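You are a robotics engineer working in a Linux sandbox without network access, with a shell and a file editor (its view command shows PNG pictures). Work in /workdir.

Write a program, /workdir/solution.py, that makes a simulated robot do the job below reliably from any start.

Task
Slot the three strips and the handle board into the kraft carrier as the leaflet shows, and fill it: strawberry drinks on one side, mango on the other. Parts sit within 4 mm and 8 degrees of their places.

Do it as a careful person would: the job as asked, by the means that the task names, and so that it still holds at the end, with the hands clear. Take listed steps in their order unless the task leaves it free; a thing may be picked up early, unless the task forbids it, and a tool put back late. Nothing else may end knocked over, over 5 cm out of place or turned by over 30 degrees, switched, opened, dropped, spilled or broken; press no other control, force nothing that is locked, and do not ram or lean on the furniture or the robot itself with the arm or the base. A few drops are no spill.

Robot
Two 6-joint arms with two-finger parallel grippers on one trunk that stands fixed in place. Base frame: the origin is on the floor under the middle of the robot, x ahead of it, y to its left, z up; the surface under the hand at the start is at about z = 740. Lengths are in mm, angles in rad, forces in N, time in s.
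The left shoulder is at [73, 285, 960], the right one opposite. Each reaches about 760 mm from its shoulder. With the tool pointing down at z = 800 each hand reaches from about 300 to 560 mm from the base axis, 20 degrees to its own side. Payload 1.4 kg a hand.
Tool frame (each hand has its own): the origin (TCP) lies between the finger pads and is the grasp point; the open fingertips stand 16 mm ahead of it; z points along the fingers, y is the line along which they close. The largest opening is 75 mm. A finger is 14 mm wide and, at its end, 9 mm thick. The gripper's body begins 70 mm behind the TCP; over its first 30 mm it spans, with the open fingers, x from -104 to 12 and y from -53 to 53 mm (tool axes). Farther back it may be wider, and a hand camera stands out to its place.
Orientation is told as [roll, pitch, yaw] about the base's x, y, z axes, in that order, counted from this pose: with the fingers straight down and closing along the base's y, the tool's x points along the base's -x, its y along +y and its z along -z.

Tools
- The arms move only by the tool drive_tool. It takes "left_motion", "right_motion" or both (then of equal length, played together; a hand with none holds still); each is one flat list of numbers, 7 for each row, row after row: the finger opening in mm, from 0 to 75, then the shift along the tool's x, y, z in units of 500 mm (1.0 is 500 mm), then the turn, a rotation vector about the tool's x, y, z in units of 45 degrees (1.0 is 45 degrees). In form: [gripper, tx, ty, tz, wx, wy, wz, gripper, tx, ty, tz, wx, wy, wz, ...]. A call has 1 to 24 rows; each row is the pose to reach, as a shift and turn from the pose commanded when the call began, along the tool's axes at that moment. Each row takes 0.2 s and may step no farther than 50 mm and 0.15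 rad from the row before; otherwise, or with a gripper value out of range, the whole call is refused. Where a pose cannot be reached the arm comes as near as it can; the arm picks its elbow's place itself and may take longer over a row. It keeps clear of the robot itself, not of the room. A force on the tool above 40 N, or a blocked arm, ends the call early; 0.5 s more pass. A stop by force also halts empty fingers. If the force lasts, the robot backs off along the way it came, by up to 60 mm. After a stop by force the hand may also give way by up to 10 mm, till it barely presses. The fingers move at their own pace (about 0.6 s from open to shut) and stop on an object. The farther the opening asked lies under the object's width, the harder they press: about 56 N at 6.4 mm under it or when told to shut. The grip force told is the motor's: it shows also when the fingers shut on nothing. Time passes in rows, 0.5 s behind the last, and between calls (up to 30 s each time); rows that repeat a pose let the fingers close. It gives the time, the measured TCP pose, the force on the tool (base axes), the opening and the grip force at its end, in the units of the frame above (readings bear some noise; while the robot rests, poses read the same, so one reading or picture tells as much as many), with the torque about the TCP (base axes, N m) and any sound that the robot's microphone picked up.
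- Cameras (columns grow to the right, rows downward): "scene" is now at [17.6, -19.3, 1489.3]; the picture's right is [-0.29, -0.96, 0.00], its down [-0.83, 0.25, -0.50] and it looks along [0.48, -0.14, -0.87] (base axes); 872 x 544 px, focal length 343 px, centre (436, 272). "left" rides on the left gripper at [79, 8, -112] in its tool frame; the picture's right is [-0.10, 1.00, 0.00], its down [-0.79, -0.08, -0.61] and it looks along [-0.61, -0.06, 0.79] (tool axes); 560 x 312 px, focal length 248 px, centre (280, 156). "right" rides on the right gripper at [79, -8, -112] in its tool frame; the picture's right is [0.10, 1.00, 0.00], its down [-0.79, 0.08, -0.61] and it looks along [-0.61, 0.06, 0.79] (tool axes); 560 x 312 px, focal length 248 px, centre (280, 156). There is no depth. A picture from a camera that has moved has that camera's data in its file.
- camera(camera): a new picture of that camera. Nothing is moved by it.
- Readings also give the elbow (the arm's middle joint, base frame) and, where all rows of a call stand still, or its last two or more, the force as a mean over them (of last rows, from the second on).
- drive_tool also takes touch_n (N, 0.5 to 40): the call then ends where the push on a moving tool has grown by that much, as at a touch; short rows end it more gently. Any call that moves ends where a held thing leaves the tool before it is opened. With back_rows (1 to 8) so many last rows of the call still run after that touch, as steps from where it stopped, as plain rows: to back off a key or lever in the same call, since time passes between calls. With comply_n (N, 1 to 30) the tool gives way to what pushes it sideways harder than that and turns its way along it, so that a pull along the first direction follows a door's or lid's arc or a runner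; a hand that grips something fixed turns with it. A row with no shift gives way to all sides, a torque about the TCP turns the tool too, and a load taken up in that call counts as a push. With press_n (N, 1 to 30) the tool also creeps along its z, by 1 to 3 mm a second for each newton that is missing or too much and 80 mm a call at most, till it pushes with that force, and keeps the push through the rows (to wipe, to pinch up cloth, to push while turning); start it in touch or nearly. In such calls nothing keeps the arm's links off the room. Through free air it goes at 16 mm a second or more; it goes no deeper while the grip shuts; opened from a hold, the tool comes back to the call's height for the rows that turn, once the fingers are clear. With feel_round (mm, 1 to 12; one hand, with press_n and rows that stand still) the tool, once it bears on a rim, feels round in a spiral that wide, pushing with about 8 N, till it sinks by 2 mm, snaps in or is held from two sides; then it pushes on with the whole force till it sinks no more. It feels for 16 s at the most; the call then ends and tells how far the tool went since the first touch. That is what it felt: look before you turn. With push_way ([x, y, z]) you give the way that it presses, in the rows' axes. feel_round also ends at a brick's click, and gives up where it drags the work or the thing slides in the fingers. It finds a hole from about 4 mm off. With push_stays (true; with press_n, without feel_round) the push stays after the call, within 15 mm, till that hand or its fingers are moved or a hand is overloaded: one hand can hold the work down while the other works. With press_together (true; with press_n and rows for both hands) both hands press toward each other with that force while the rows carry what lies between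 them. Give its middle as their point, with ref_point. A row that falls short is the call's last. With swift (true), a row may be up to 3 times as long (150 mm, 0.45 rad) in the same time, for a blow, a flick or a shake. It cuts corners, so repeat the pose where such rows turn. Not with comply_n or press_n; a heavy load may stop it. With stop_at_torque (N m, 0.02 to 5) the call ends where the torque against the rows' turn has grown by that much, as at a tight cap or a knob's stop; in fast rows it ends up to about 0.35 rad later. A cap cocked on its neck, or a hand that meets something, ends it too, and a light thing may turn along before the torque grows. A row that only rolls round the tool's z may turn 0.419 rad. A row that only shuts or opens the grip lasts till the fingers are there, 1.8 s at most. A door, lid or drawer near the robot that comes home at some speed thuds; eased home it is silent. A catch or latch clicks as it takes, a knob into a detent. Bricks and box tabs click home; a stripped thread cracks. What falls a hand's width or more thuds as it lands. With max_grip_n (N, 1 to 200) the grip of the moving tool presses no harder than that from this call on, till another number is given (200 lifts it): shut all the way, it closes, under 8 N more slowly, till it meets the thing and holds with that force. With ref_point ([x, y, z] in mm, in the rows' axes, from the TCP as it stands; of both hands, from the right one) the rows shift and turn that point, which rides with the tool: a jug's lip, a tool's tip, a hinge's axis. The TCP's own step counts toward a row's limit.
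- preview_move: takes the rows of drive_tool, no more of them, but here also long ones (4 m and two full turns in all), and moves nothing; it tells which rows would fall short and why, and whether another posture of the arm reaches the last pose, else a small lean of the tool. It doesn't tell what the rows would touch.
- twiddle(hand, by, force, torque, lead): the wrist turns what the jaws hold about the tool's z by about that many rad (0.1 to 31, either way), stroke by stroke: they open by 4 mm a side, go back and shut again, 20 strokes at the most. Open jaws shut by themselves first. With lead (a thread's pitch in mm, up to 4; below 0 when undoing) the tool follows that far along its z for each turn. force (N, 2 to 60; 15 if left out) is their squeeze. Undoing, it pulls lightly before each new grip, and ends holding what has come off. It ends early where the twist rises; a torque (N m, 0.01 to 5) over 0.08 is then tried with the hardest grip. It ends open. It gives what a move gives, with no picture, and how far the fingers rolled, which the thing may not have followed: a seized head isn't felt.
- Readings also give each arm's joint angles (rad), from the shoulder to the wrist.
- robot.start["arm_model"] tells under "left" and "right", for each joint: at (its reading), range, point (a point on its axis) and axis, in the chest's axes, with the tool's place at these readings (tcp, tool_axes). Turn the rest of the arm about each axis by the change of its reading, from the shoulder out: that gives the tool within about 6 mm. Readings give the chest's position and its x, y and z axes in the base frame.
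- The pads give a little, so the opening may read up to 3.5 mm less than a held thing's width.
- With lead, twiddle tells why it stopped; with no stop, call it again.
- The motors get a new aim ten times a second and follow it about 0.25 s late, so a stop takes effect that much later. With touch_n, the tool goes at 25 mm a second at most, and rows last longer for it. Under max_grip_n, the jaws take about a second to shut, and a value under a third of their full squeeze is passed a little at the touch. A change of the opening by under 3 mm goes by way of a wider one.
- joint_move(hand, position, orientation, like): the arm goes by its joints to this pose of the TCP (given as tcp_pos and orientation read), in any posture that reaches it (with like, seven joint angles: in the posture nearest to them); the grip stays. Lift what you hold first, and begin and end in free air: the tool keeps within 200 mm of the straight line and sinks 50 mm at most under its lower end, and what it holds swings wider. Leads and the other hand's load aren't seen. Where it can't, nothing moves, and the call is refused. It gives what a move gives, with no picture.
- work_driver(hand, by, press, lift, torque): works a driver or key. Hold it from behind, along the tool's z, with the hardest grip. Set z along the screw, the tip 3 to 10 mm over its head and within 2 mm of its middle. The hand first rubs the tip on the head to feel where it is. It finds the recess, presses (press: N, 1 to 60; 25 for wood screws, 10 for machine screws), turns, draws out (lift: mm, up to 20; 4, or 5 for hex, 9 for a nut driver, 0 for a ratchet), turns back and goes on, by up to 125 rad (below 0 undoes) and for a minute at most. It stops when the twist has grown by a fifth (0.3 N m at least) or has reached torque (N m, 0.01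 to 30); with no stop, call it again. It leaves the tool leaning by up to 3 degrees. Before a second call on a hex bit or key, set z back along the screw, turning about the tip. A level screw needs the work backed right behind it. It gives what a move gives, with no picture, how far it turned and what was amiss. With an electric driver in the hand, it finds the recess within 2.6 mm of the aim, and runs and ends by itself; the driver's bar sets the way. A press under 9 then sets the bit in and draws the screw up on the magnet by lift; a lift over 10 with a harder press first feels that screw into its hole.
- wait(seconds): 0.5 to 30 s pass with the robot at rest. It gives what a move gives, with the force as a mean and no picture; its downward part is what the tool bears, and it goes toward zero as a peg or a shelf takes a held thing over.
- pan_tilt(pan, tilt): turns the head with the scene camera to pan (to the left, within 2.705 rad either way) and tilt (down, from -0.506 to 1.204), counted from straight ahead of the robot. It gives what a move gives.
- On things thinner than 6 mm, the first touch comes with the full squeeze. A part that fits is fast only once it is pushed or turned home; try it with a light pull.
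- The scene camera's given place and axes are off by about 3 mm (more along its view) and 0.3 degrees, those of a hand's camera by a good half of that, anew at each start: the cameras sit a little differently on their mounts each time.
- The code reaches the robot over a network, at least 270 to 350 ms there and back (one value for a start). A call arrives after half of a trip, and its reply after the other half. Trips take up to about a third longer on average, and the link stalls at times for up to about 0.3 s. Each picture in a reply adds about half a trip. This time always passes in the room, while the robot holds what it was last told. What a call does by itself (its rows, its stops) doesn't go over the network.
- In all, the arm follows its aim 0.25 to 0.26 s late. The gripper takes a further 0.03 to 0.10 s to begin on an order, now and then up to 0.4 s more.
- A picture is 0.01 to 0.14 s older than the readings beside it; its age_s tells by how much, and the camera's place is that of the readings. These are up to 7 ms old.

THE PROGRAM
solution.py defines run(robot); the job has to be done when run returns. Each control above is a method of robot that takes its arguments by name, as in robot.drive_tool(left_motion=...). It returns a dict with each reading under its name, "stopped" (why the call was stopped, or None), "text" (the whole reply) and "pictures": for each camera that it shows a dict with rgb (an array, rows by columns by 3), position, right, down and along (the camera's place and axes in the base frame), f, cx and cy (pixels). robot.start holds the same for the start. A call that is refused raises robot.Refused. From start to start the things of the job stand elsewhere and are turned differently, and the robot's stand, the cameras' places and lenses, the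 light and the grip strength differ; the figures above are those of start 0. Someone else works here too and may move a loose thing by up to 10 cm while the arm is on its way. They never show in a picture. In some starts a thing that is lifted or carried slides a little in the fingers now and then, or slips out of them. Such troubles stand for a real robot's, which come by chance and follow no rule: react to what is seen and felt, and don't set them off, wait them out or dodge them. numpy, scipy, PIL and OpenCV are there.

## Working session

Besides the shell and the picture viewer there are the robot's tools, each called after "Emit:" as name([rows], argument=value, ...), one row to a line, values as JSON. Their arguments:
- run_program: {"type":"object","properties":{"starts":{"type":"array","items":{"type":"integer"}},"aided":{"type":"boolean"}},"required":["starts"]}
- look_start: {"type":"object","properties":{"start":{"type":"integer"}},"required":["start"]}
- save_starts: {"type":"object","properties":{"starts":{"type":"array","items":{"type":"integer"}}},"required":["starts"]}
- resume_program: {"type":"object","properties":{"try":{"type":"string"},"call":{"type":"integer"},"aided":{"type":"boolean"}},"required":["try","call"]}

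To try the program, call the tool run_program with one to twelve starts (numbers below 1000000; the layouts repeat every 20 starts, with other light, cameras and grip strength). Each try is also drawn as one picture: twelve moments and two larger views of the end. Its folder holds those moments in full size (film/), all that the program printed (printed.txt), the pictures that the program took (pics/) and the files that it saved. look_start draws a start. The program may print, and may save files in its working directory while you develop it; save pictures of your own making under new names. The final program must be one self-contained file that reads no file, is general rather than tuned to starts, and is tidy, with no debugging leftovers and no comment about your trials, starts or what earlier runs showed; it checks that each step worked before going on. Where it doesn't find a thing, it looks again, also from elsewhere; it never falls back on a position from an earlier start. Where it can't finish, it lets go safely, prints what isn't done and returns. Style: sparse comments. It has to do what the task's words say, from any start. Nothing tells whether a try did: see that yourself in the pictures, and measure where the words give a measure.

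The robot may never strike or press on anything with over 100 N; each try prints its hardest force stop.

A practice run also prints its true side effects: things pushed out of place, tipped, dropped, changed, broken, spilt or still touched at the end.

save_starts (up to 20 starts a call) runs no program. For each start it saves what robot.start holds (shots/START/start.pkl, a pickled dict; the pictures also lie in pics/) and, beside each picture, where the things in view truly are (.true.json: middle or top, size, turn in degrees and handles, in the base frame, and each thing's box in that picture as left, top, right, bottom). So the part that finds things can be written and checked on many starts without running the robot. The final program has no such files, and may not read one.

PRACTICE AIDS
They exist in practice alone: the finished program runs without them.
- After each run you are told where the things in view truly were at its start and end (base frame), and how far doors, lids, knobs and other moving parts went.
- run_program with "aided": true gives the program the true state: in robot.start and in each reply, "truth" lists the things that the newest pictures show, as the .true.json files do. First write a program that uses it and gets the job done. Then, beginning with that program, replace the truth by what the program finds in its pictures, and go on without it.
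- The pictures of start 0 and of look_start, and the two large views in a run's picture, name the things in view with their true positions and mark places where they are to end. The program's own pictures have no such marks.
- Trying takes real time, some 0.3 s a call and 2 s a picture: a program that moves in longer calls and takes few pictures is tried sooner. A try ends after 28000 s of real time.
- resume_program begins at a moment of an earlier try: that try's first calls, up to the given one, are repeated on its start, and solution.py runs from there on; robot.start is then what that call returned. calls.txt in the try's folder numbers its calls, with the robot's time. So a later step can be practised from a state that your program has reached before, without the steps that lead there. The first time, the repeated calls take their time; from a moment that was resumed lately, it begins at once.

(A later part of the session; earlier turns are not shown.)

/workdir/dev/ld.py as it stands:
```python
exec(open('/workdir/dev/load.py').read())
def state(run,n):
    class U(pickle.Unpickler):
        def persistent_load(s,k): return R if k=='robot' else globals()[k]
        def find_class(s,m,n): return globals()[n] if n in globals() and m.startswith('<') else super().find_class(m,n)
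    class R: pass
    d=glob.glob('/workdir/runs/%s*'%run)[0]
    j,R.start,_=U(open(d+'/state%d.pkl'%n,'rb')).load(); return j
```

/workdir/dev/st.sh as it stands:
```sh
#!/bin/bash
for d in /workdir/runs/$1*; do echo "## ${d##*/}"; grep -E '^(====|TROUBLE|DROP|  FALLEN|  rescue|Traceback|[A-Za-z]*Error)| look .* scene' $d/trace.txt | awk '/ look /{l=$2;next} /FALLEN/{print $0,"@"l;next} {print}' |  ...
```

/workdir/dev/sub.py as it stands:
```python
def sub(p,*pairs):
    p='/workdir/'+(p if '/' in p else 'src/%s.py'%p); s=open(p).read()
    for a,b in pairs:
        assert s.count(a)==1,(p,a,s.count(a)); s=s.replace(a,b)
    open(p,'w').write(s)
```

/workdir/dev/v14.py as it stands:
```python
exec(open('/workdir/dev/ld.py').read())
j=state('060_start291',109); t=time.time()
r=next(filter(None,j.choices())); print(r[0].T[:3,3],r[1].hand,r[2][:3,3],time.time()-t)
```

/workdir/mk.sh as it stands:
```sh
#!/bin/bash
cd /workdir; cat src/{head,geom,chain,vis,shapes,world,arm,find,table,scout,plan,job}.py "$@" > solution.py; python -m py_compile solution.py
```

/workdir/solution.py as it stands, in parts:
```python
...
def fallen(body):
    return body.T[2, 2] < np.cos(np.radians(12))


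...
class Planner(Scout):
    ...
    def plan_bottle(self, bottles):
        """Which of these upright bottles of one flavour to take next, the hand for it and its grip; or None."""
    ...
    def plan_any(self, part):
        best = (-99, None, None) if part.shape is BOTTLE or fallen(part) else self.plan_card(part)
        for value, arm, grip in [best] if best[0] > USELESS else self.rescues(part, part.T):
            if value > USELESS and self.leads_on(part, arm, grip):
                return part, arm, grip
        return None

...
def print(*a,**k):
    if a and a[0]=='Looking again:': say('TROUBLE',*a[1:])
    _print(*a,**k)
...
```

```bash
cd /workdir && dev/st.sh 063_start291; grep -B14 -A14 "TROUBLE the right arm" runs/063_start291/trace.txt | cut -c1-160; dev/st.sh 060_start297;  dev/st.sh 060_start286; dev/st.sh 060_start280
```

```text
## 063_start291
HANDOVER strip2 right [332.4 -11.6 926.1]
INSERT strip2 l; PICK strip2 l; INSERT strip2 l; TROUBLE the right arm finds no free way to [ 235. -410. 985.]
INSERT strip2 l; PICK board l; INSERT board l; PICK s0 l; INSERT s0 l; 
     s3 ok 0.68/38 [1.58 -1.30 0.71 | -0.2 -0.0 0.1]
  slide left [367.3 183.3 812. ] err [ 1.6 -0.   0.9] 0.4° F [0.1, -0.3, 1.2] w 22.1
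 look 14 left call 193
     strip2 none 0.56/62 
     rack ok 0.62/115 0.62/115 [0.93 0.02 -1.11 | -0.0 -0.0 0.0]
     board ok 0.67/83 [-0.04 0.09 0.46 | 0.0 -0.0 0.0]
     stand ok 0.78/147 [0.05 0.06 0.13 | 0.0 -0.0 0.0]
  slide left [366.8 183.2 795.9] err [-0.8 -0.1  0. ] 0.2° F [0.1, 2.1, 0.4] w 22.1
  jaws left 0 -> 1.0
  slide left [366.4 182.5 870.3] err [ 0.3 -0.6 -0.4] 0.2° F [0.3, 0.2, -2.0] w 1.0
 look 15 left call 197
     strip2 ok 0.76/55 0.79/58 [0.02 0.09 0.02 | -0.3 0.0 0.3]
CHECKPOINT 197 cpu 25
==== INSERT strip2 left
TROUBLE the right arm finds no free way to [ 235. -410.  985.]
CHECKPOINT 197 cpu 40
  jaws left 0.0 -> 1.0
  slide left [367.6 181.1 941. ] err [ 0.  -0.2 -0.4] 0.3° F [0.0, 0.1, -1.7] w 1.0
  jaws right 71.0 -> 70.7
  slide right [183.7 156.1 970.8] err [0.8 0.3 0.4] 0.2° F [1.0, -0.5, -0.7] w 70.7
 travel right [ 235. -410.  985.] yaw -23 tilt 6 miss 0.6
 travel left [442.  169.  923.7] yaw -82 tilt 15 miss 1.2
 look 16 scene call 205
     carrier ok 0.71/136 [0.14 -0.01 -0.01 | -0.0 0.0 0.0]
     rack ok 0.72/45 [0.32 -0.13 -0.10 | -0.0 -0.0 0.2]
     s0 ok 0.89/71 [-0.02 0.02 0.04 | -0.0 0.0 -0.0]
     s1 ok 0.78/69 [0.01 -0.01 0.01 | -0.0 -0.0 -0.0]
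     s2 ok 0.80/65 [-0.02 0.01 -0.00 | 0.0 -0.0 -0.0]
     s3 ok 0.85/71 [0.25 -0.07 -0.01 | 0.0 0.0 0.0]
## 060_start297
PICK strip0 l; INSERT strip0 l; PICK strip1 l; INSERT strip1 l; PICK strip2 l; INSERT strip2 l; PICK board l; INSERT board l; DROP (('hover'), 0.5293620254689227) 2 5
TROUBLE a part slipped out of the fingers
 FALLEN BOARD card 1 [391.7 24.1 800.3] axis [ 0.1 0. -1. ] 0.62/51 truth off 40 cpu 2 @44
 FALLEN BOARD card 2 [423.4 21.5 830.3] axis [ 0.2 -0. 1. ] 0.76/191 truth off 12 cpu 4 @44
PICK board l; INSERT board l; PICK s3 r; INSERT s3 r; DROP (('hover'), 0.462282078209702) 1 3
TROUBLE a part slipped out of the fingers
 FALLEN BOTTLE strawberry 1 [313.7 6.4 757.6] axis [ 0.1 1. -0.1] 0.94/33 truth off 9 cpu 2 @59
 FALLEN BOTTLE strawberry 2 [313.3 6.8 759.4] axis [ 0. 1. -0.] 0.88/68 truth off 9 cpu 4 @59
PICK s2 r; INSERT s2 r; PICK s1 l; INSERT s1 l; PICK s0 l; INSERT s0 l;  rescue -17.7r83
PICK s3 r; TROUBLE the hand does not get to a part
 rescue -26.8r83
PICK s3 r; TROUBLE the hand does not get to a part
 rescue -18.0l90 -34.5r83
PICK s3 l; TROUBLE the hand does not get to a part
 rescue -20.8l90 -30.5r83
PICK s3 l; ASIDE s3 left
TROUBLE a part has turned in the fingers
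ASIDE s3 left
PICK s3 r; INSERT s3 r; PICK m0 r; INSERT m0 r; PICK m2 r; INSERT m2 r; PICK m1 l; INSERT m1 l; PICK m3 r; INSERT m3 r; 
## 060_start286
PICK strip0 l; DROP (('lift'), 0.610303340228407) 4 8
TROUBLE a part slipped out of the fingers
 FALLEN STRIP card 1 [272.5 228.9 777. ] axis [-0.6 -0.5 0.7] 0.75/28 truth off 8 cpu 2 @5
 FALLEN STRIP card 2 [275.4 233. 766.7] axis [ 0. -0. 1.] 0.55/42 truth off 7 cpu 4 @5
PICK strip0 l; TROUBLE a thing is not where it was
 FALLEN STRIP card 1 [267.1 224. 792.5] axis [ 0.5 0.6 -0.6] 0.68/30 truth off 23 cpu 2 @9
 FALLEN STRIP card 2 [275.3 230.2 770.4] axis [ 0. -0. 1.] 0.71/51 truth off 6 cpu 4 @9
PICK strip0 l; INSERT strip0 l; PICK strip1 l; INSERT strip1 l; PICK strip2 l; INSERT strip2 l; DROP (('hover'), 0.7249267564338275) 3 5
TROUBLE a part slipped out of the fingers
 FALLEN STRIP card 1 [318.3 18.6 786.1] axis [-1. 0.1 0.2] 0.63/31 truth off 24 cpu 2 @35
 FALLEN STRIP card 2 [309.1 18.3 806.6] axis [0.2 0. 1. ] 0.72/82 truth off 5 cpu 4 @35
 rescue 14.7r52 14.7l52 7.1l38 6.3r38
PICK strip2 r; INSERT strip2 r; PICK board l; INSERT board l; PICK s3 r; INSERT s3 r; PICK s2 r; INSERT s2 r; PICK s0 r; INSERT s0 r; PICK s1 r; INSERT s1 r; DROP (('hover'), 0.7850514355430603) 2 3
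TROUBLE a part slipped out of the fingers
 FALLEN BOTTLE strawberry 1 [286.5 40.5 824.3] axis [ 0.3 -0. 1. ] 0.84/71 truth off 6 cpu 2 @80
 FALLEN BOTTLE strawberry 2 [285.3 40.6 827.5] axis [ 0.3 -0. 1. ] 0.61/62 truth off 4 cpu 5 @80
 FALLEN BOTTLE strawberry 3 [284.2 40.1 830.2] axis [ 0.3 -0. 1. ] 0.72/92 truth off 5 cpu 7 @80
 rescue 15.5r90 15.5l90 -12.4r90 -12.5l90 -12.6r89 -12.9l90
PICK s1 r; INSERT s1 r; PICK m2 l; INSERT m2 l; PICK m3 r; INSERT m3 r; PICK m1 r; INSERT m1 r; PICK m0 l; INSERT m0 l; 
## 060_start280
PICK strip0 l; DROP (('lift'), 0.722647717596991) 5 8
TROUBLE a part slipped out of the fingers
 FALLEN STRIP card 1 [369.2 136.4 766.1] axis [0.2 0. 1. ] 0.72/26 truth off 5 cpu 2 @5
 FALLEN STRIP card 2 [370.1 137.7 765.9] axis [ 0.2 -0. 1. ] 0.56/76 truth off 5 cpu 4 @5
 FALLEN STRIP card 3 [375.5 136.4 770.3] axis [ 0. -0. 1.] 0.57/55 truth off 6 cpu 6 @5
PICK strip0 l; TROUBLE a thing is not where it was
 FALLEN STRIP card 1 [370.6 136.4 778.9] axis [ 0.7 0.3 -0.6] 0.84/29 truth off 8 cpu 2 @10
 FALLEN STRIP card 2 [375.4 136.1 771.8] axis [ 0. -0. 1.] 0.70/56 truth off 5 cpu 4 @10
PICK strip0 l; INSERT strip0 l; PICK strip1 l; INSERT strip1 l; PICK strip2 l; INSERT strip2 l; PICK board l; INSERT board l; PICK s0 r; INSERT s0 r; DROP (('travel'), 0.30945811057324024) 22 72
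TROUBLE a part slipped out of the fingers
PICK s3 r; INSERT s3 r; PICK s0 r; INSERT s0 r; PICK s1 r; DROP (('lift'), 0.4370142696081253) 1 3
TROUBLE a part slipped out of the fingers
PICK s2 l; INSERT s2 l; PICK s1 r; INSERT s1 r; PICK m1 r; INSERT m1 r; PICK m3 r; INSERT m3 r; PICK m0 r; INSERT m0 r; PICK m2 r; INSERT m2 r; 
```

```bash
cd /workdir && ./mk.sh && wc solution.py && awk 'length>120{print FILENAME": "FNR}' solution.py; grep -n "#" solution.py; grep -n "print(\|open(\|truth\|pickle\|import " solution.py; python - <<'EOF'
import ast,re
s=open('/workdir/solution.py').read(); t=ast.parse(s)
names=[n.name for n in ast.walk(t) if isinstance(n,(ast.FunctionDef,ast.ClassDef))]
for n in t.body:
    if isinstance(n,ast.Assign): names+=[x.id for y in n.targets for x in ast.walk(y) if isinstance(x,ast.Name)]
    if isinstance(n,(ast.Import,ast.ImportFrom)): names+=[a.asname or a.name for a in n.names]
print('unused:',[n for n in names if len(re.findall(r'\b%s\b'%n,s))<2])
for f in ast.walk(t):
    if isinstance(f,ast.FunctionDef):
        st={x.id for x in ast.walk(f) if isinstance(x,ast.Name) and isinstance(x.ctx,ast.Store)}|{a.arg for a in f.args.args}
        ld={x.id for x in ast.walk(f) if isinstance(x,ast.Name) and isinstance(x.ctx,ast.Load)}
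        u=st-ld-{'_','self'}
        if u: print(f.name,u)
EOF
sed -n '/^def likely_poses/,/^    def judged/p' src/find.py; sed -n '/def plan_room/,/def due/p;/def rests/,/def onward/p' src/plan.py
```

```text
  2449  15604 123973 solution.py
552:# A finger in the tool frame, y counted outward from its pad: what its camera sees of it, and its sections along z.
1744:SHORTS = np.array([0.0, 16.0])  # a hand that can't get down behind the handle lets a bottle slide the last bit
1745:LEVELS = (22, 46, 68, 86, 104, 128)  # heights over the table at which a drink may be carried
6:import heapq
7:from collections import Counter, namedtuple
8:from functools import cached_property
9:from itertools import product
11:import cv2
12:import numpy as np
13:from scipy.optimize import linear_sum_assignment
14:from scipy.sparse import csr_matrix
15:from scipy.sparse.csgraph import dijkstra
16:from scipy.spatial import cKDTree
17:from scipy.spatial.transform import Rotation
2415:                print('Looking again:', trouble)
2441:        print(f'Not in place: {listed}' if undone else 'The carrier is built and filled.')
unused: ['run']
edges {'eye'}
def likely_poses(traces, random):
    """Poses of the missing part over the table top that suit the pictures, each from another hill of the score."""
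    shape, others, overview, found = traces[0].shape, traces[0].others, traces[0].view, []
    top = table_top(overview)

    def score(p, R):
        there = lookup(overview, top, on_table(p[:, :2]), 1) * traces[0].in_reach(p)
        return there * sum(each.likeness(p, R) for each in traces) * np.exp(-.04 * unrest(shape, others, p, R))

    for each in traces:
        for p, R in filter(None, [each.scattered(30000 if shape is BOTTLE else 8000, random, k > 0) for k in range(3)]):
            keep = np.argsort(-each.colour(p, R))[:len(p) // 6]
            keep = keep[np.argsort(-each.likeness(p[keep], R[keep]))[:2000]]
            keep = keep[np.argsort(-score(p[keep], R[keep]))[:30 if shape is BOTTLE else 12]]
            found += zip(p[keep], R[keep])
    if not found:
        return []
    p, R = map(np.array, zip(*found))
    for sigma in np.geomspace(3.5, .8, 7) if shape is BOTTLE else np.geomspace(6, .8, 14):
        steps = random.normal(0, sigma, (len(p), 30, 6)) * (np.arange(30) > 0)[:, None]
        p = (p[:, None] + steps[..., :3]).reshape(-1, 3)
        R = (turn(steps[..., 3:].reshape(-1, 3) / shape.radius).reshape(-1, 30, 3, 3) @ R[:, None]).reshape(-1, 3, 3)
        values = score(p, R)
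        best = values.reshape(-1, 30).argmax(1) + np.arange(0, len(p), 30)
        p, R, values = p[best], R[best], values[best]
    poses = []
    while len(poses) < 12 and values.max() > 0:
        i = values.argmax()
        poses.append(pose(p[i] - R[i] @ shape.middle, R[i]))
        values[(np.linalg.norm(p - p[i], axis=1) < 12) & (R[:, :, 2] @ R[i, :, 2] > .92)] = 0
    return poses


def find_fallen(views, shape, tint, others, guesses, random):
    """A part in whatever pose suits all the views best; returns its fit to the last of them."""
    root = carry(pose(-shape.middle)) * sigmas(1.5, 1.5, 1.5, 2, 2, 2)
    tints = [cv2.dilate(view.tints[tint], np.ones((5, 5))) for view in views]
    traces = [(BottleTraces if shape is BOTTLE else CardTraces)(view, shape, tint, others) for view in views]

    def judged(T):
    def plan_room(self, card):
        """A plan to shift a drink that keeps the hands from a card; or None."""
        away = lambda drink: np.linalg.norm(drink.T[:3, 3] - apply(card.T, card.shape.middle))
        drinks = [part for part in self.parts if part.shape is BOTTLE and part.known and self.shifts[part] < 2]
        near, blocker = sorted(drinks, key=away)[:4], None
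        for drink in near:
            drink.known = False
            blocker = blocker or self.plan_any(card) and drink
        for drink in near:
            drink.known = True
        return blocker and (not fallen(blocker) and self.plan_bottle([blocker]) or self.plan_any(blocker))

    def choices(self):
        """Plans for the next part, the most pressing first: what lies in the carrier, the cards, the drinks.

        A drink that still lies after two shifts waits till the others have made room.
        """
        waiting = [part for part in self.parts if not self.seated(part)]
        yield from (self.plan_any(part) for part in waiting if part.known and part.parent is self.carrier)
        if waiting[0].shape is not BOTTLE:
            cards = [part for part in waiting if part.known and self.due(part)]
            yield from map(self.plan_any, sorted(cards, key=fallen))
            yield from map(self.plan_room, cards)
            return
        for awkward, bottles in product((False, True), self.bottles.values()):
            bottles = [b for b in bottles if b.known and b in waiting and (fallen(b) and self.shifts[b] > 1) == awkward]
            if not all(map(fallen, bottles)):
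                yield self.plan_bottle([b for b in bottles if not fallen(b)])
            yield from map(self.plan_any, bottles)

    def due(self, part):
    def rests(self, view, arm, part, grip, width):
        """For each way up, the spots and poses at which the hand could let go of the part, and their worths."""
        roomy = [other for other in self.parts if other.known and other is not part and not self.seated(other)
                 and (other in self.cards or fallen(other))]
        for angle in (0, np.pi / 2, -np.pi / 2):
            rest = pose(R=turn(Y * angle)) @ spun(-heading(grip)) if part.shape is BOTTLE else pose(R=turn(X * angle))
            spots, poses = self.clear_poses(view, part.shape, rest)
            if (rest @ grip)[2, 2] <= -.4 and len(spots):
                hands = raised(poses @ grip, 2 + fall(poses[0] @ grip, width))
                value = self.rate(arm, hands, 50, opening(width), [part])
                value += np.minimum(self.clutter.inland(spots), 120) / 30 - np.hypot(*(spots - arm.T[:2, 3]).T) / 100
                value -= np.max([0 * value, *(20 - gap(p.shape, p.T, on_table(spots)) / 6 for p in roomy)], 0)
                order = np.argsort(-value)[:np.sum(value > USELESS)]
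                yield spots[order], poses[order], value[order]

    def onward(self, part, T, cells):
```

```bash
cd /workdir && cat > tmp/e.py <<'EOF'
exec(open('/workdir/dev/sub.py').read())
sub('plan',("""            blocker = blocker or self.plan_any(card) and drink
""","""            if not blocker and self.plan_any(card):
                blocker = drink
"""),
("""        return blocker and (not fallen(blocker) and self.plan_bottle([blocker]) or self.plan_any(blocker))
""","""        return blocker and (self.plan_any(blocker) if fallen(blocker) else self.plan_bottle([blocker]))
"""))
EOF
python tmp/e.py && python dev/v14.py && ./mk.sh && cp solution.py old/final_candidate3.py && rm -rf old/src_o && cp -r src old/src_o && tail -8 solution.py
```

```text
[495.29  78.51 740.07] left [-3.63 -2.36 90.19] 6.149335145950317


def run(robot):
    job = Job(robot)
    try:
        job.work()
    finally:
        job.finish()
```

Emit:
run_program(starts=[300,301,302,303,304,305,306,307,308,309])

```text
start 300: the program ran to its end; ended at 820 s after 397 calls; force stops 0; side effects: none; picture: runs/064_start300/film.png
truly, at the start (base frame, mm): kraft drinks carrier middle [392.0, -45.0, 765.0], turned -90.0 degrees; cross strip middle [370.0, 135.0, 771.0], turned -90.0 degrees; cross strip middle [415.0, 135.0, 771.0], turned -90.0 degrees; cross strip middle [460.0, 135.0, 771.0], turned -90.0 degrees; handle board middle [537.0, 80.0, 798.0], turned -90.0 degrees; strawberry drink middle [362.0, -185.0, 782.0], turned -90.0 degrees; strawberry drink middle [416.0, -306.0, 782.0], turned -98.0 degrees; strawberry drink middle [498.0, -318.0, 782.0], turned -32.0 degrees; strawberry drink middle [524.0, -184.0, 782.0], turned 15.0 degrees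; mango drink middle [380.0, -246.0, 782.0], turned 85.0 degrees; mango drink middle [511.0, -61.0, 782.0], turned -149.0 degrees; mango drink middle [483.0, -249.0, 782.0], turned -146.0 degrees; mango drink middle [433.0, -183.0, 782.0], turned -93.0 degrees; double-sided tape roll middle [395.0, -425.0, 752.0], turned -90.0 degrees; narrow hub middle [515.0, -450.0, 793.0], turned -90.0 degrees; leaflet middle [665.0, -59.0, 873.0], turned -90.0 degrees
truly, at the end (base frame, mm): kraft drinks carrier middle [386.0, -42.0, 765.0], turned -90.0 degrees; cross strip middle [386.0, 1.0, 771.0], turned 0.0 degrees; cross strip middle [386.0, -42.0, 771.0], turned -1.0 degrees; cross strip middle [386.0, -86.0, 771.0], turned 0.0 degrees; handle board middle [386.0, -42.0, 798.0], turned -90.0 degrees; strawberry drink middle [366.0, -21.0, 786.0], turned -34.0 degrees; strawberry drink middle [366.0, 23.0, 786.0], turned 31.0 degrees; strawberry drink middle [366.0, -62.0, 786.0], turned -27.0 degrees; strawberry drink middle [364.0, -107.0, 786.0], turned 40.0 degrees; mango drink middle [409.0, 24.0, 786.0], turned 113.0 degrees; mango drink middle [406.0, -109.0, 786.0], turned 156.0 degrees; mango drink middle [408.0, -21.0, 786.0], turned -161.0 degrees; mango drink middle [408.0, -65.0, 786.0], turned -82.0 degrees; double-sided tape roll middle [395.0, -425.0, 752.0], turned -90.0 degrees; tape dispenser middle [424.0, -590.0, 785.0], turned -90.0 degrees; narrow hub middle [515.0, -450.0, 793.0], turned -90.0 degrees
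truly, parts that move: light switch rocker turns from -7 (shut) to 7 (open) degrees: 7 at the start, 7 to 7 on the way, 7 at the end
Looking again: a part slipped out of the fingers
The carrier is built and filled.

start 301: the program ran to its end; ended at 836 s after 369 calls; force stops 0; side effects: none; picture: runs/064_start301/film.png
truly, at the start (base frame, mm): kraft drinks carrier middle [290.0, 20.0, 765.0], turned -91.0 degrees; cross strip middle [270.0, 185.0, 771.0], turned -90.0 degrees; cross strip middle [315.0, 185.0, 771.0], turned -90.0 degrees; cross strip middle [360.0, 185.0, 771.0], turned -90.0 degrees; handle board middle [437.0, 130.0, 798.0], turned -90.0 degrees; strawberry drink middle [392.0, -19.0, 782.0], turned 147.0 degrees; strawberry drink middle [410.0, -266.0, 782.0], turned 19.0 degrees; strawberry drink middle [249.0, -268.0, 782.0], turned -4.0 degrees; strawberry drink middle [426.0, -92.0, 782.0], turned -103.0 degrees; mango drink middle [257.0, -146.0, 782.0], turned -68.0 degrees; mango drink middle [332.0, -158.0, 782.0], turned -66.0 degrees; mango drink middle [335.0, -273.0, 782.0], turned -16.0 degrees; mango drink middle [406.0, -153.0, 782.0], turned 4.0 degrees; narrow hub middle [415.0, -400.0, 793.0], turned -90.0 degrees; double-sided tape roll middle [295.0, -375.0, 752.0], turned -90.0 degrees; leaflet middle [578.0, -7.0, 873.0], turned -90.0 degrees
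truly, at the end (base frame, mm): kraft drinks carrier middle [292.0, 20.0, 765.0], turned -91.0 degrees; cross strip middle [292.0, 63.0, 771.0], turned -1.0 degrees; cross strip middle [292.0, 20.0, 771.0], turned -1.0 degrees; cross strip middle [292.0, -24.0, 771.0], turned -1.0 degrees; handle board middle [292.0, 20.0, 798.0], turned -91.0 degrees; strawberry drink middle [269.0, -46.0, 786.0], turned 61.0 degrees; strawberry drink middle [269.0, -3.0, 786.0], turned 179.0 degrees; strawberry drink middle [271.0, 40.0, 786.0], turned 151.0 degrees; strawberry drink middle [272.0, 85.0, 786.0], turned -101.0 degrees; mango drink middle [314.0, -46.0, 786.0], turned -42.0 degrees; mango drink middle [313.0, -2.0, 786.0], turned -89.0 degrees; mango drink middle [314.0, 84.0, 786.0], turned 19.0 degrees; mango drink middle [314.0, 42.0, 786.0], turned -19.0 degrees; double-sided tape roll middle [295.0, -375.0, 752.0], turned -90.0 degrees; narrow hub middle [415.0, -400.0, 793.0], turned -90.0 degrees; tape dispenser middle [324.0, -540.0, 785.0], turned -90.0 degrees
truly, parts that move: light switch rocker turns from -7 (shut) to 7 (open) degrees: 7 at the start, 7 to 7 on the way, 7 at the end
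The carrier is built and filled.

start 302: the program ran to its end; ended at 822 s after 362 calls; force stops 0; side effects: none; picture: runs/064_start302/film.png
truly, at the start (base frame, mm): kraft drinks carrier middle [423.0, 74.0, 765.0], turned -87.0 degrees; cross strip middle [370.0, 235.0, 771.0], turned -90.0 degrees; cross strip middle [415.0, 235.0, 771.0], turned -90.0 degrees; cross strip middle [460.0, 235.0, 771.0], turned -90.0 degrees; handle board middle [537.0, 180.0, 798.0], turned -90.0 degrees; strawberry drink middle [421.0, -86.0, 782.0], turned 165.0 degrees; strawberry drink middle [577.0, -206.0, 782.0], turned -144.0 degrees; strawberry drink middle [365.0, -221.0, 782.0], turned -1.0 degrees; strawberry drink middle [520.0, -39.0, 782.0], turned -92.0 degrees; mango drink middle [368.0, -154.0, 782.0], turned -79.0 degrees; mango drink middle [311.0, 73.0, 782.0], turned -21.0 degrees; mango drink middle [490.0, -178.0, 782.0], turned -30.0 degrees; mango drink middle [483.0, -109.0, 782.0], turned -90.0 degrees; tape dispenser middle [424.0, -490.0, 785.0], turned -90.0 degrees; double-sided tape roll middle [395.0, -325.0, 752.0], turned -90.0 degrees; kraft tape roll middle [395.0, -655.0, 758.0], turned -90.0 degrees
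truly, at the end (base frame, mm): kraft drinks carrier middle [421.0, 76.0, 765.0], turned -86.0 degrees; cross strip middle [418.0, 120.0, 771.0], turned 3.0 degrees; cross strip middle [421.0, 76.0, 771.0], turned 4.0 degrees; cross strip middle [424.0, 33.0, 771.0], turned 4.0 degrees; handle board middle [421.0, 77.0, 798.0], turned -86.0 degrees; strawberry drink middle [394.0, 140.0, 786.0], turned 175.0 degrees; strawberry drink middle [399.0, 96.0, 786.0], turned -154.0 degrees; strawberry drink middle [401.0, 53.0, 786.0], turned 61.0 degrees; strawberry drink middle [405.0, 11.0, 786.0], turned -75.0 degrees; mango drink middle [443.0, 56.0, 786.0], turned -19.0 degrees; mango drink middle [441.0, 99.0, 786.0], turned 24.0 degrees; mango drink middle [447.0, 13.0, 786.0], turned -70.0 degrees; mango drink middle [439.0, 144.0, 786.0], turned -63.0 degrees; double-sided tape roll middle [395.0, -325.0, 752.0], turned -90.0 degrees; tape dispenser middle [424.0, -490.0, 785.0], turned -90.0 degrees; narrow hub middle [515.0, -350.0, 793.0], turned -90.0 degrees
The carrier is built and filled.

start 303: the program ran to its end; ended at 793 s after 376 calls; force stops 0; side effects: none; picture: runs/064_start303/film.png
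truly, at the start (base frame, mm): kraft drinks carrier middle [306.0, 44.0, 765.0], turned -88.0 degrees; cross strip middle [270.0, 235.0, 771.0], turned -90.0 degrees; cross strip middle [315.0, 235.0, 771.0], turned -90.0 degrees; cross strip middle [360.0, 235.0, 771.0], turned -90.0 degrees; handle board middle [437.0, 180.0, 798.0], turned -90.0 degrees; strawberry drink middle [402.0, 72.0, 782.0], turned 2.0 degrees; strawberry drink middle [369.0, -99.0, 782.0], turned -46.0 degrees; strawberry drink middle [328.0, -213.0, 782.0], turned 42.0 degrees; strawberry drink middle [220.0, -23.0, 782.0], turned 179.0 degrees; mango drink middle [420.0, 0.0, 782.0], turned -53.0 degrees; mango drink middle [255.0, -160.0, 782.0], turned 31.0 degrees; mango drink middle [416.0, -177.0, 782.0], turned 94.0 degrees; mango drink middle [485.0, -199.0, 782.0], turned -148.0 degrees; double-sided tape roll middle [295.0, -325.0, 752.0], turned -90.0 degrees; narrow hub middle [415.0, -350.0, 793.0], turned -90.0 degrees; leaflet middle [568.0, 94.0, 873.0], turned -91.0 degrees
truly, at the end (base frame, mm): kraft drinks carrier middle [305.0, 47.0, 765.0], turned -88.0 degrees; cross strip middle [304.0, 90.0, 771.0], turned 2.0 degrees; cross strip middle [306.0, 46.0, 771.0], turned 2.0 degrees; cross strip middle [307.0, 3.0, 771.0], turned 2.0 degrees; handle board middle [306.0, 47.0, 798.0], turned -88.0 degrees; strawberry drink middle [288.0, -19.0, 786.0], turned -90.0 degrees; strawberry drink middle [283.0, 111.0, 786.0], turned -34.0 degrees; strawberry drink middle [285.0, 66.0, 786.0], turned -171.0 degrees; strawberry drink middle [285.0, 25.0, 786.0], turned 71.0 degrees; mango drink middle [326.0, 70.0, 786.0], turned -9.0 degrees; mango drink middle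 [330.0, -18.0, 786.0], turned 56.0 degrees; mango drink middle [327.0, 23.0, 786.0], turned 80.0 degrees; mango drink middle [325.0, 112.0, 786.0], turned -122.0 degrees; tape dispenser middle [324.0, -490.0, 785.0], turned -90.0 degrees; double-sided tape roll middle [295.0, -325.0, 752.0], turned -90.0 degrees; narrow hub middle [415.0, -350.0, 793.0], turned -90.0 degrees
The carrier is built and filled.

start 304: the program ran to its end; ended at 794 s after 381 calls; force stops 0; side effects: none; picture: runs/064_start304/film.png
truly, at the start (base frame, mm): kraft drinks carrier middle [369.0, -96.0, 765.0], turned -136.0 degrees; cross strip middle [320.0, 85.0, 771.0], turned -90.0 degrees; cross strip middle [365.0, 85.0, 771.0], turned -90.0 degrees; cross strip middle [410.0, 85.0, 771.0], turned -90.0 degrees; handle board middle [487.0, 30.0, 798.0], turned -90.0 degrees; strawberry drink middle [467.0, -395.0, 782.0], turned -66.0 degrees; strawberry drink middle [414.0, -232.0, 782.0], turned -66.0 degrees; strawberry drink middle [389.0, -301.0, 782.0], turned -155.0 degrees; strawberry drink middle [477.0, -247.0, 782.0], turned 176.0 degrees; mango drink middle [300.0, -315.0, 782.0], turned 97.0 degrees; mango drink middle [301.0, -228.0, 782.0], turned -84.0 degrees; mango drink middle [360.0, -375.0, 782.0], turned 16.0 degrees; mango drink middle [476.0, -312.0, 782.0], turned 0.0 degrees; double-sided tape roll middle [345.0, -475.0, 752.0], turned -90.0 degrees; narrow hub middle [465.0, -500.0, 793.0], turned -90.0 degrees; leaflet middle [625.0, -46.0, 873.0], turned -89.0 degrees
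truly, at the end (base frame, mm): kraft drinks carrier middle [369.0, -98.0, 765.0], turned -136.0 degrees; cross strip middle [400.0, -68.0, 771.0], turned -46.0 degrees; cross strip middle [369.0, -98.0, 771.0], turned -46.0 degrees; cross strip middle [338.0, -128.0, 771.0], turned -46.0 degrees; handle board middle [369.0, -98.0, 798.0], turned -136.0 degrees; strawberry drink middle [400.0, -37.0, 786.0], turned 33.0 degrees; strawberry drink middle [369.0, -68.0, 786.0], turned 61.0 degrees; strawberry drink middle [338.0, -99.0, 786.0], turned -23.0 degrees; strawberry drink middle [307.0, -128.0, 786.0], turned 171.0 degrees; mango drink middle [368.0, -128.0, 786.0], turned 53.0 degrees; mango drink middle [429.0, -69.0, 786.0], turned -109.0 degrees; mango drink middle [400.0, -98.0, 786.0], turned -19.0 degrees; mango drink middle [338.0, -159.0, 786.0], turned -66.0 degrees; double-sided tape roll middle [345.0, -475.0, 752.0], turned -90.0 degrees; narrow hub middle [465.0, -500.0, 793.0], turned -90.0 degrees; tape dispenser middle [374.0, -640.0, 785.0], turned -90.0 degrees
truly, parts that move: light switch rocker turns from -7 (shut) to 7 (open) degrees: 7 at the start, 7 to 7 on the way, 7 at the end
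The carrier is built and filled.

start 305: the program ran to its end; ended at 838 s after 407 calls; force stops 0; side effects: none; picture: runs/064_start305/film.png
truly, at the start (base frame, mm): kraft drinks carrier middle [413.0, -79.0, 765.0], turned -87.0 degrees; cross strip middle [370.0, 85.0, 771.0], turned -90.0 degrees; cross strip middle [415.0, 85.0, 771.0], turned -90.0 degrees; cross strip middle [460.0, 85.0, 771.0], turned -90.0 degrees; handle board middle [537.0, 30.0, 798.0], turned -90.0 degrees; strawberry drink middle [323.0, -170.0, 782.0], turned -68.0 degrees; strawberry drink middle [428.0, -378.0, 782.0], turned 72.0 degrees; strawberry drink middle [431.0, -297.0, 782.0], turned -31.0 degrees; strawberry drink middle [500.0, -259.0, 782.0], turned 124.0 degrees; mango drink middle [347.0, -239.0, 782.0], turned 72.0 degrees; mango drink middle [509.0, -110.0, 782.0], turned 12.0 degrees; mango drink middle [499.0, -173.0, 782.0], turned -97.0 degrees; double-sided tape roll middle [395.0, -475.0, 752.0], turned -90.0 degrees; narrow hub middle [515.0, -500.0, 793.0], turned -90.0 degrees; tape dispenser middle [424.0, -640.0, 785.0], turned -90.0 degrees; leaflet middle [663.0, -87.0, 873.0], turned -87.0 degrees
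truly, at the end (base frame, mm): kraft drinks carrier middle [415.0, -74.0, 765.0], turned -86.0 degrees; cross strip middle [415.0, -74.0, 771.0], turned -176.0 degrees; cross strip middle [418.0, -117.0, 771.0], turned -176.0 degrees; handle board middle [415.0, -74.0, 798.0], turned -86.0 degrees; strawberry drink middle [390.0, -11.0, 786.0], turned 53.0 degrees; strawberry drink middle [393.0, -53.0, 786.0], turned 120.0 degrees; strawberry drink middle [399.0, -139.0, 786.0], turned 11.0 degrees; strawberry drink middle [395.0, -96.0, 786.0], turned 121.0 degrees; mango drink middle [440.0, -138.0, 786.0], turned 37.0 degrees; mango drink middle [434.0, -10.0, 786.0], turned 21.0 degrees; mango drink middle [439.0, -95.0, 786.0], turned -111.0 degrees; mango drink middle [437.0, -50.0, 786.0], turned 54.0 degrees; double-sided tape roll middle [395.0, -475.0, 752.0], turned -90.0 degrees; narrow hub middle [515.0, -500.0, 793.0], turned -90.0 degrees; tape dispenser middle [424.0, -640.0, 785.0], turned -90.0 degrees
truly, parts that move: light switch rocker turns from -7 (shut) to 7 (open) degrees: 7 at the start, 7 to 7 on the way, 7 at the end
Looking again: the hand does not get to a part
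The carrier is built and filled.

start 306: the program ran to its end; ended at 786 s after 348 calls; force stops 0; side effects: none; picture: runs/064_start306/film.png
truly, at the start (base frame, mm): kraft drinks carrier middle [305.0, 50.0, 765.0], turned -90.0 degrees; cross strip middle [270.0, 235.0, 771.0], turned -90.0 degrees; cross strip middle [315.0, 235.0, 771.0], turned -90.0 degrees; cross strip middle [360.0, 235.0, 771.0], turned -90.0 degrees; handle board middle [437.0, 180.0, 798.0], turned -90.0 degrees; strawberry drink middle [406.0, -134.0, 782.0], turned -87.0 degrees; strawberry drink middle [249.0, -84.0, 782.0], turned -17.0 degrees; strawberry drink middle [263.0, -147.0, 782.0], turned 98.0 degrees; strawberry drink middle [396.0, -72.0, 782.0], turned -12.0 degrees; mango drink middle [410.0, 17.0, 782.0], turned -114.0 degrees; mango drink middle [220.0, -3.0, 782.0], turned 98.0 degrees; mango drink middle [333.0, -156.0, 782.0], turned -108.0 degrees; mango drink middle [494.0, -212.0, 782.0], turned -173.0 degrees; double-sided tape roll middle [295.0, -325.0, 752.0], turned -90.0 degrees; narrow hub middle [415.0, -350.0, 793.0], turned -90.0 degrees; leaflet middle [575.0, 50.0, 873.0], turned -90.0 degrees
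truly, at the end (base frame, mm): kraft drinks carrier middle [304.0, 51.0, 765.0], turned -90.0 degrees; cross strip middle [305.0, 94.0, 771.0], turned 0.0 degrees; cross strip middle [305.0, 51.0, 771.0], turned 0.0 degrees; cross strip middle [305.0, 8.0, 771.0], turned 0.0 degrees; handle board middle [304.0, 51.0, 798.0], turned -90.0 degrees; strawberry drink middle [284.0, 30.0, 786.0], turned 53.0 degrees; strawberry drink middle [284.0, -15.0, 786.0], turned -84.0 degrees; strawberry drink middle [284.0, 115.0, 786.0], turned 121.0 degrees; strawberry drink middle [283.0, 73.0, 786.0], turned 119.0 degrees; mango drink middle [327.0, -12.0, 786.0], turned -115.0 degrees; mango drink middle [327.0, 30.0, 786.0], turned 129.0 degrees; mango drink middle [326.0, 72.0, 786.0], turned -135.0 degrees; mango drink middle [327.0, 116.0, 786.0], turned -129.0 degrees; tape dispenser middle [324.0, -490.0, 785.0], turned -90.0 degrees; double-sided tape roll middle [295.0, -325.0, 752.0], turned -90.0 degrees; narrow hub middle [415.0, -350.0, 793.0], turned -90.0 degrees
truly, parts that move: light switch rocker turns from -7 (shut) to 7 (open) degrees: 7 at the start, 7 to 7 on the way, 7 at the end
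The carrier is built and filled.

start 307: the program ran to its end; ended at 782 s after 378 calls; force stops 0; side effects: none; picture: runs/064_start307/film.png
truly, at the start (base frame, mm): kraft drinks carrier middle [320.0, -19.0, 765.0], turned -91.0 degrees; cross strip middle [270.0, 135.0, 771.0], turned -90.0 degrees; cross strip middle [315.0, 135.0, 771.0], turned -90.0 degrees; cross strip middle [360.0, 135.0, 771.0], turned -90.0 degrees; handle board middle [437.0, 80.0, 798.0], turned -90.0 degrees; strawberry drink middle [223.0, -109.0, 782.0], turned -74.0 degrees; strawberry drink middle [316.0, -300.0, 782.0], turned -25.0 degrees; strawberry drink middle [245.0, -193.0, 782.0], turned 112.0 degrees; strawberry drink middle [384.0, -352.0, 782.0], turned -175.0 degrees; mango drink middle [417.0, -78.0, 782.0], turned -116.0 degrees; mango drink middle [469.0, -308.0, 782.0], turned -31.0 degrees; mango drink middle [325.0, -214.0, 782.0], turned -76.0 degrees; mango drink middle [387.0, -215.0, 782.0], turned -177.0 degrees; leaflet middle [565.0, -37.0, 873.0], turned -93.0 degrees; double-sided tape roll middle [295.0, -425.0, 752.0], turned -90.0 degrees; narrow hub middle [415.0, -450.0, 793.0], turned -90.0 degrees
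truly, at the end (base frame, mm): kraft drinks carrier middle [319.0, -18.0, 765.0], turned -91.0 degrees; cross strip middle [320.0, 26.0, 771.0], turned -1.0 degrees; cross strip middle [319.0, -18.0, 771.0], turned -1.0 degrees; cross strip middle [318.0, -61.0, 771.0], turned -1.0 degrees; handle board middle [320.0, -17.0, 798.0], turned -91.0 degrees; strawberry drink middle [298.0, -38.0, 786.0], turned 133.0 degrees; strawberry drink middle [296.0, -83.0, 786.0], turned 17.0 degrees; strawberry drink middle [299.0, 6.0, 786.0], turned -120.0 degrees; strawberry drink middle [299.0, 48.0, 786.0], turned -40.0 degrees; mango drink middle [342.0, 2.0, 786.0], turned -151.0 degrees; mango drink middle [342.0, 47.0, 786.0], turned 42.0 degrees; mango drink middle [339.0, -82.0, 786.0], turned -118.0 degrees; mango drink middle [340.0, -40.0, 786.0], turned 164.0 degrees; double-sided tape roll middle [295.0, -425.0, 752.0], turned -90.0 degrees; narrow hub middle [415.0, -450.0, 793.0], turned -90.0 degrees; tape dispenser middle [324.0, -590.0, 785.0], turned -90.0 degrees
The carrier is built and filled.

start 308: the program ran to its end; ended at 864 s after 436 calls; force stops 0; side effects: none; picture: runs/064_start308/film.png
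truly, at the start (base frame, mm): kraft drinks carrier middle [442.0, 12.0, 765.0], turned -104.0 degrees; cross strip middle [370.0, 185.0, 771.0], turned -90.0 degrees; cross strip middle [415.0, 185.0, 771.0], turned -90.0 degrees; cross strip middle [460.0, 185.0, 771.0], turned -90.0 degrees; handle board middle [537.0, 130.0, 798.0], turned -90.0 degrees; strawberry drink middle [356.0, -133.0, 782.0], turned -98.0 degrees; strawberry drink middle [511.0, -127.0, 782.0], turned -108.0 degrees; strawberry drink middle [395.0, -269.0, 782.0], turned -12.0 degrees; strawberry drink middle [434.0, -139.0, 782.0], turned 119.0 degrees; mango drink middle [544.0, -60.0, 782.0], turned 92.0 degrees; mango drink middle [358.0, -193.0, 782.0], turned 28.0 degrees; mango drink middle [422.0, -204.0, 782.0], turned 168.0 degrees; mango drink middle [468.0, -280.0, 782.0], turned 174.0 degrees; tape dispenser middle [424.0, -540.0, 785.0], turned -90.0 degrees; double-sided tape roll middle [395.0, -375.0, 752.0], turned -90.0 degrees; narrow hub middle [515.0, -400.0, 793.0], turned -90.0 degrees
truly, at the end (base frame, mm): kraft drinks carrier middle [443.0, 12.0, 765.0], turned -103.0 degrees; cross strip middle [452.0, 54.0, 771.0], turned -13.0 degrees; cross strip middle [443.0, 12.0, 771.0], turned -13.0 degrees; cross strip middle [433.0, -30.0, 771.0], turned -13.0 degrees; handle board middle [442.0, 12.0, 798.0], turned -103.0 degrees; strawberry drink middle [438.0, 80.0, 786.0], turned -89.0 degrees; strawberry drink middle [408.0, -46.0, 786.0], turned -95.0 degrees; strawberry drink middle [416.0, -4.0, 786.0], turned -23.0 degrees; strawberry drink middle [428.0, 37.0, 786.0], turned 161.0 degrees; mango drink middle [468.0, 29.0, 786.0], turned 54.0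 degrees; mango drink middle [450.0, -55.0, 786.0], turned -22.0 degrees; mango drink middle [459.0, -13.0, 786.0], turned 143.0 degrees; mango drink middle [479.0, 69.0, 786.0], turned -165.0 degrees; double-sided tape roll middle [395.0, -375.0, 752.0], turned -90.0 degrees; tape dispenser middle [424.0, -540.0, 785.0], turned -90.0 degrees; narrow hub middle [515.0, -400.0, 793.0], turned -90.0 degrees
truly, parts that move: light switch rocker turns from -7 (shut) to 7 (open) degrees: 7 at the start, 7 to 7 on the way, 7 at the end
The carrier is built and filled.

start 309: the program ran to its end; ended at 830 s after 363 calls; force stops 0; side effects: none; picture: runs/064_start309/film.png
truly, at the start (base frame, mm): kraft drinks carrier middle [374.0, 8.0, 765.0], turned -90.0 degrees; cross strip middle [320.0, 185.0, 771.0], turned -90.0 degrees; cross strip middle [365.0, 185.0, 771.0], turned -90.0 degrees; cross strip middle [410.0, 185.0, 771.0], turned -90.0 degrees; handle board middle [487.0, 130.0, 798.0], turned -90.0 degrees; strawberry drink middle [283.0, -96.0, 782.0], turned 142.0 degrees; strawberry drink middle [444.0, -206.0, 782.0], turned -109.0 degrees; strawberry drink middle [306.0, -225.0, 782.0], turned -21.0 degrees; strawberry drink middle [458.0, -310.0, 782.0], turned -77.0 degrees; mango drink middle [290.0, 22.0, 782.0], turned -103.0 degrees; mango drink middle [414.0, -139.0, 782.0], turned -56.0 degrees; mango drink middle [377.0, -252.0, 782.0], turned -8.0 degrees; mango drink middle [597.0, -237.0, 782.0], turned 59.0 degrees; double-sided tape roll middle [345.0, -375.0, 752.0], turned -90.0 degrees; leaflet middle [618.0, 45.0, 873.0], turned -93.0 degrees; narrow hub middle [465.0, -400.0, 793.0], turned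 -90.0 degrees
truly, at the end (base frame, mm): kraft drinks carrier middle [376.0, 6.0, 765.0], turned -90.0 degrees; cross strip middle [376.0, 50.0, 771.0], turned 0.0 degrees; cross strip middle [376.0, -37.0, 771.0], turned 0.0 degrees; handle board middle [376.0, 6.0, 798.0], turned -90.0 degrees; strawberry drink middle [356.0, 70.0, 786.0], turned 166.0 degrees; strawberry drink middle [355.0, -59.0, 786.0], turned -82.0 degrees; strawberry drink middle [354.0, 27.0, 786.0], turned 46.0 degrees; strawberry drink middle [356.0, -15.0, 786.0], turned -75.0 degrees; mango drink middle [399.0, -59.0, 786.0], turned -94.0 degrees; mango drink middle [399.0, -15.0, 786.0], turned -80.0 degrees; mango drink middle [399.0, 30.0, 786.0], turned -16.0 degrees; mango drink middle [399.0, 73.0, 786.0], turned 108.0 degrees; double-sided tape roll middle [345.0, -375.0, 752.0], turned -90.0 degrees; tape dispenser middle [374.0, -540.0, 785.0], turned -90.0 degrees; narrow hub middle [465.0, -400.0, 793.0], turned -90.0 degrees; tape rest bar middle [502.0, -540.0, 753.0], turned -90.0 degrees
truly, parts that move: light switch rocker turns from -7 (shut) to 7 (open) degrees: 7 at the start, 7 to 7 on the way, 7 at the end
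The carrier is built and filled.
```

```bash
cd /workdir; ls runs/064_start305 runs/064_start305/film; ls runs/064_start305/pics | grep png | tr '\n' ' '; echo; ls runs/064_start300/pics | grep scene | grep png | tr '\n' ' '; echo;  ls runs/064_start309/pics | grep png | tr '\n' ' '; cat dev/mont.py; head -5 runs/064_start305/calls.txt
```

```text
runs/064_start305:
calls.txt
film
film.png
pics
printed.txt
solution.py

runs/064_start305/film:
00_0s.png
01_44s.png
02_74s.png
03_110s.png
04_146s.png
05_202s.png
06_258s.png
07_367s.png
08_474s.png
09_671s.png
10_785s.png
11_838s.png
000_left.png 000_right.png 000_scene.png 006_scene.png 009_right.png 015_left.png 018_left.png 020_left.png 025_left.png 028_left.png 032_right.png 038_left.png 039_right.png 045_right.png 051_right.png 055_right.png 062_right.png 069_right.png 071_right.png 075_left.png 081_right.png 082_left.png 086_right.png 087_left.png 094_left.png 099_left.png 103_right.png 108_right.png 123_scene.png 125_right.png 128_right.png 135_right.png 138_right.png 141_left.png 147_right.png 148_left.png 154_left.png 158_left.png 161_left.png 163_left.png 170_left.png 174_left.png 176_right.png 180_right.png 182_left.png 183_right.png 190_right.png 195_right.png 199_right.png 202_right.png 206_right.png 208_right.png 212_right.png 217_right.png 221_right.png 224_right.png 228_right.png 233_right.png 237_right.png 241_right.png 246_right.png 250_right.png 254_right.png 257_right.png 263_right.png 268_right.png 272_right.png 278_right.png 283_right.png 285_right.png 287_right.png 291_right.png 295_right.png 299_right.png 305_right.png 309_right.png 312_right.png 314_right.png 321_right.png 323_right.png 327_right.png 333_right.png 337_right.png 339_right.png 342_right.png 350_right.png 353_right.png 356_right.png 361_right.png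 365_right.png 368_right.png 370_right.png 377_right.png 381_right.png 386_right.png 391_right.png 392_right.png 396_right.png 400_right.png 404_right.png 409_right.png 415_right.png 419_right.png 421_right.png 423_right.png 432_right.png 434_right.png 437_right.png 443_right.png 447_right.png 453_scene.png 
000_scene.png 006_scene.png 387_scene.png 440_scene.png 
000_left.png 000_right.png 000_scene.png 006_scene.png 010_right.png 016_left.png 019_left.png 021_left.png 026_left.png 029_left.png 033_right.png 035_left.png 036_right.png 042_right.png 048_right.png 051_left.png 053_left.png 059_left.png 063_left.png 069_right.png 071_left.png 072_right.png 078_right.png 083_right.png 086_left.png 088_left.png 093_left.png 098_left.png 102_right.png 105_left.png 106_right.png 112_right.png 116_right.png 119_left.png 121_left.png 125_left.png 129_left.png 134_right.png 139_left.png 140_right.png 146_left.png 147_right.png 150_left.png 151_right.png 158_right.png 162_right.png 167_left.png 169_left.png 173_left.png 177_left.png 180_left.png 185_left.png 190_left.png 194_right.png 196_right.png 202_right.png 206_right.png 210_right.png 215_right.png 220_right.png 222_right.png 224_right.png 228_right.png 233_right.png 238_right.png 245_right.png 249_right.png 255_left.png 258_left.png 263_left.png 266_left.png 272_left.png 278_left.png 282_left.png 285_left.png 288_left.png 292_left.png 296_left.png 299_left.png 305_left.png 309_left.png 312_right.png 315_right.png 321_right.png 325_right.png 329_right.png 335_right.png 339_right.png 341_right.png 344_right.png 349_right.png 354_right.png 359_right.png 361_right.png 367_right.png 372_right.png 374_right.png 376_right.png 384_right.png 387_right.png 391_right.png 397_right.png 401_right.png 406_scene.png import sys
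from PIL import Image
def mont(files, out, cols=2, scale=1.6, crop=None):
    ims=[Image.open(f).convert('RGB') if isinstance(f,str) else Image.fromarray(f) for f in files]
    if crop: ims=[i.crop(crop) for i in ims]
    ims=[i.resize((int(i.width*scale),int(i.height*scale)),Image.BICUBIC) for i in ims]
    w=max(i.width for i in ims);h=max(i.height for i in ims)
    W=Image.new('RGB',(w*cols,h*((len(ims)+cols-1)//cols)))
    for j,i in enumerate(ims): W.paste(i,((j%cols)*w,(j//cols)*h))
    W.save(out)
if __name__=='__main__':
    mont(sys.argv[4:],sys.argv[1],int(sys.argv[2]),float(sys.argv[3]))
1 0.9 s drive_tool
2 2.0 s drive_tool
3 4.3 s drive_tool
4 7.5 s drive_tool
5 7.8 s camera
```

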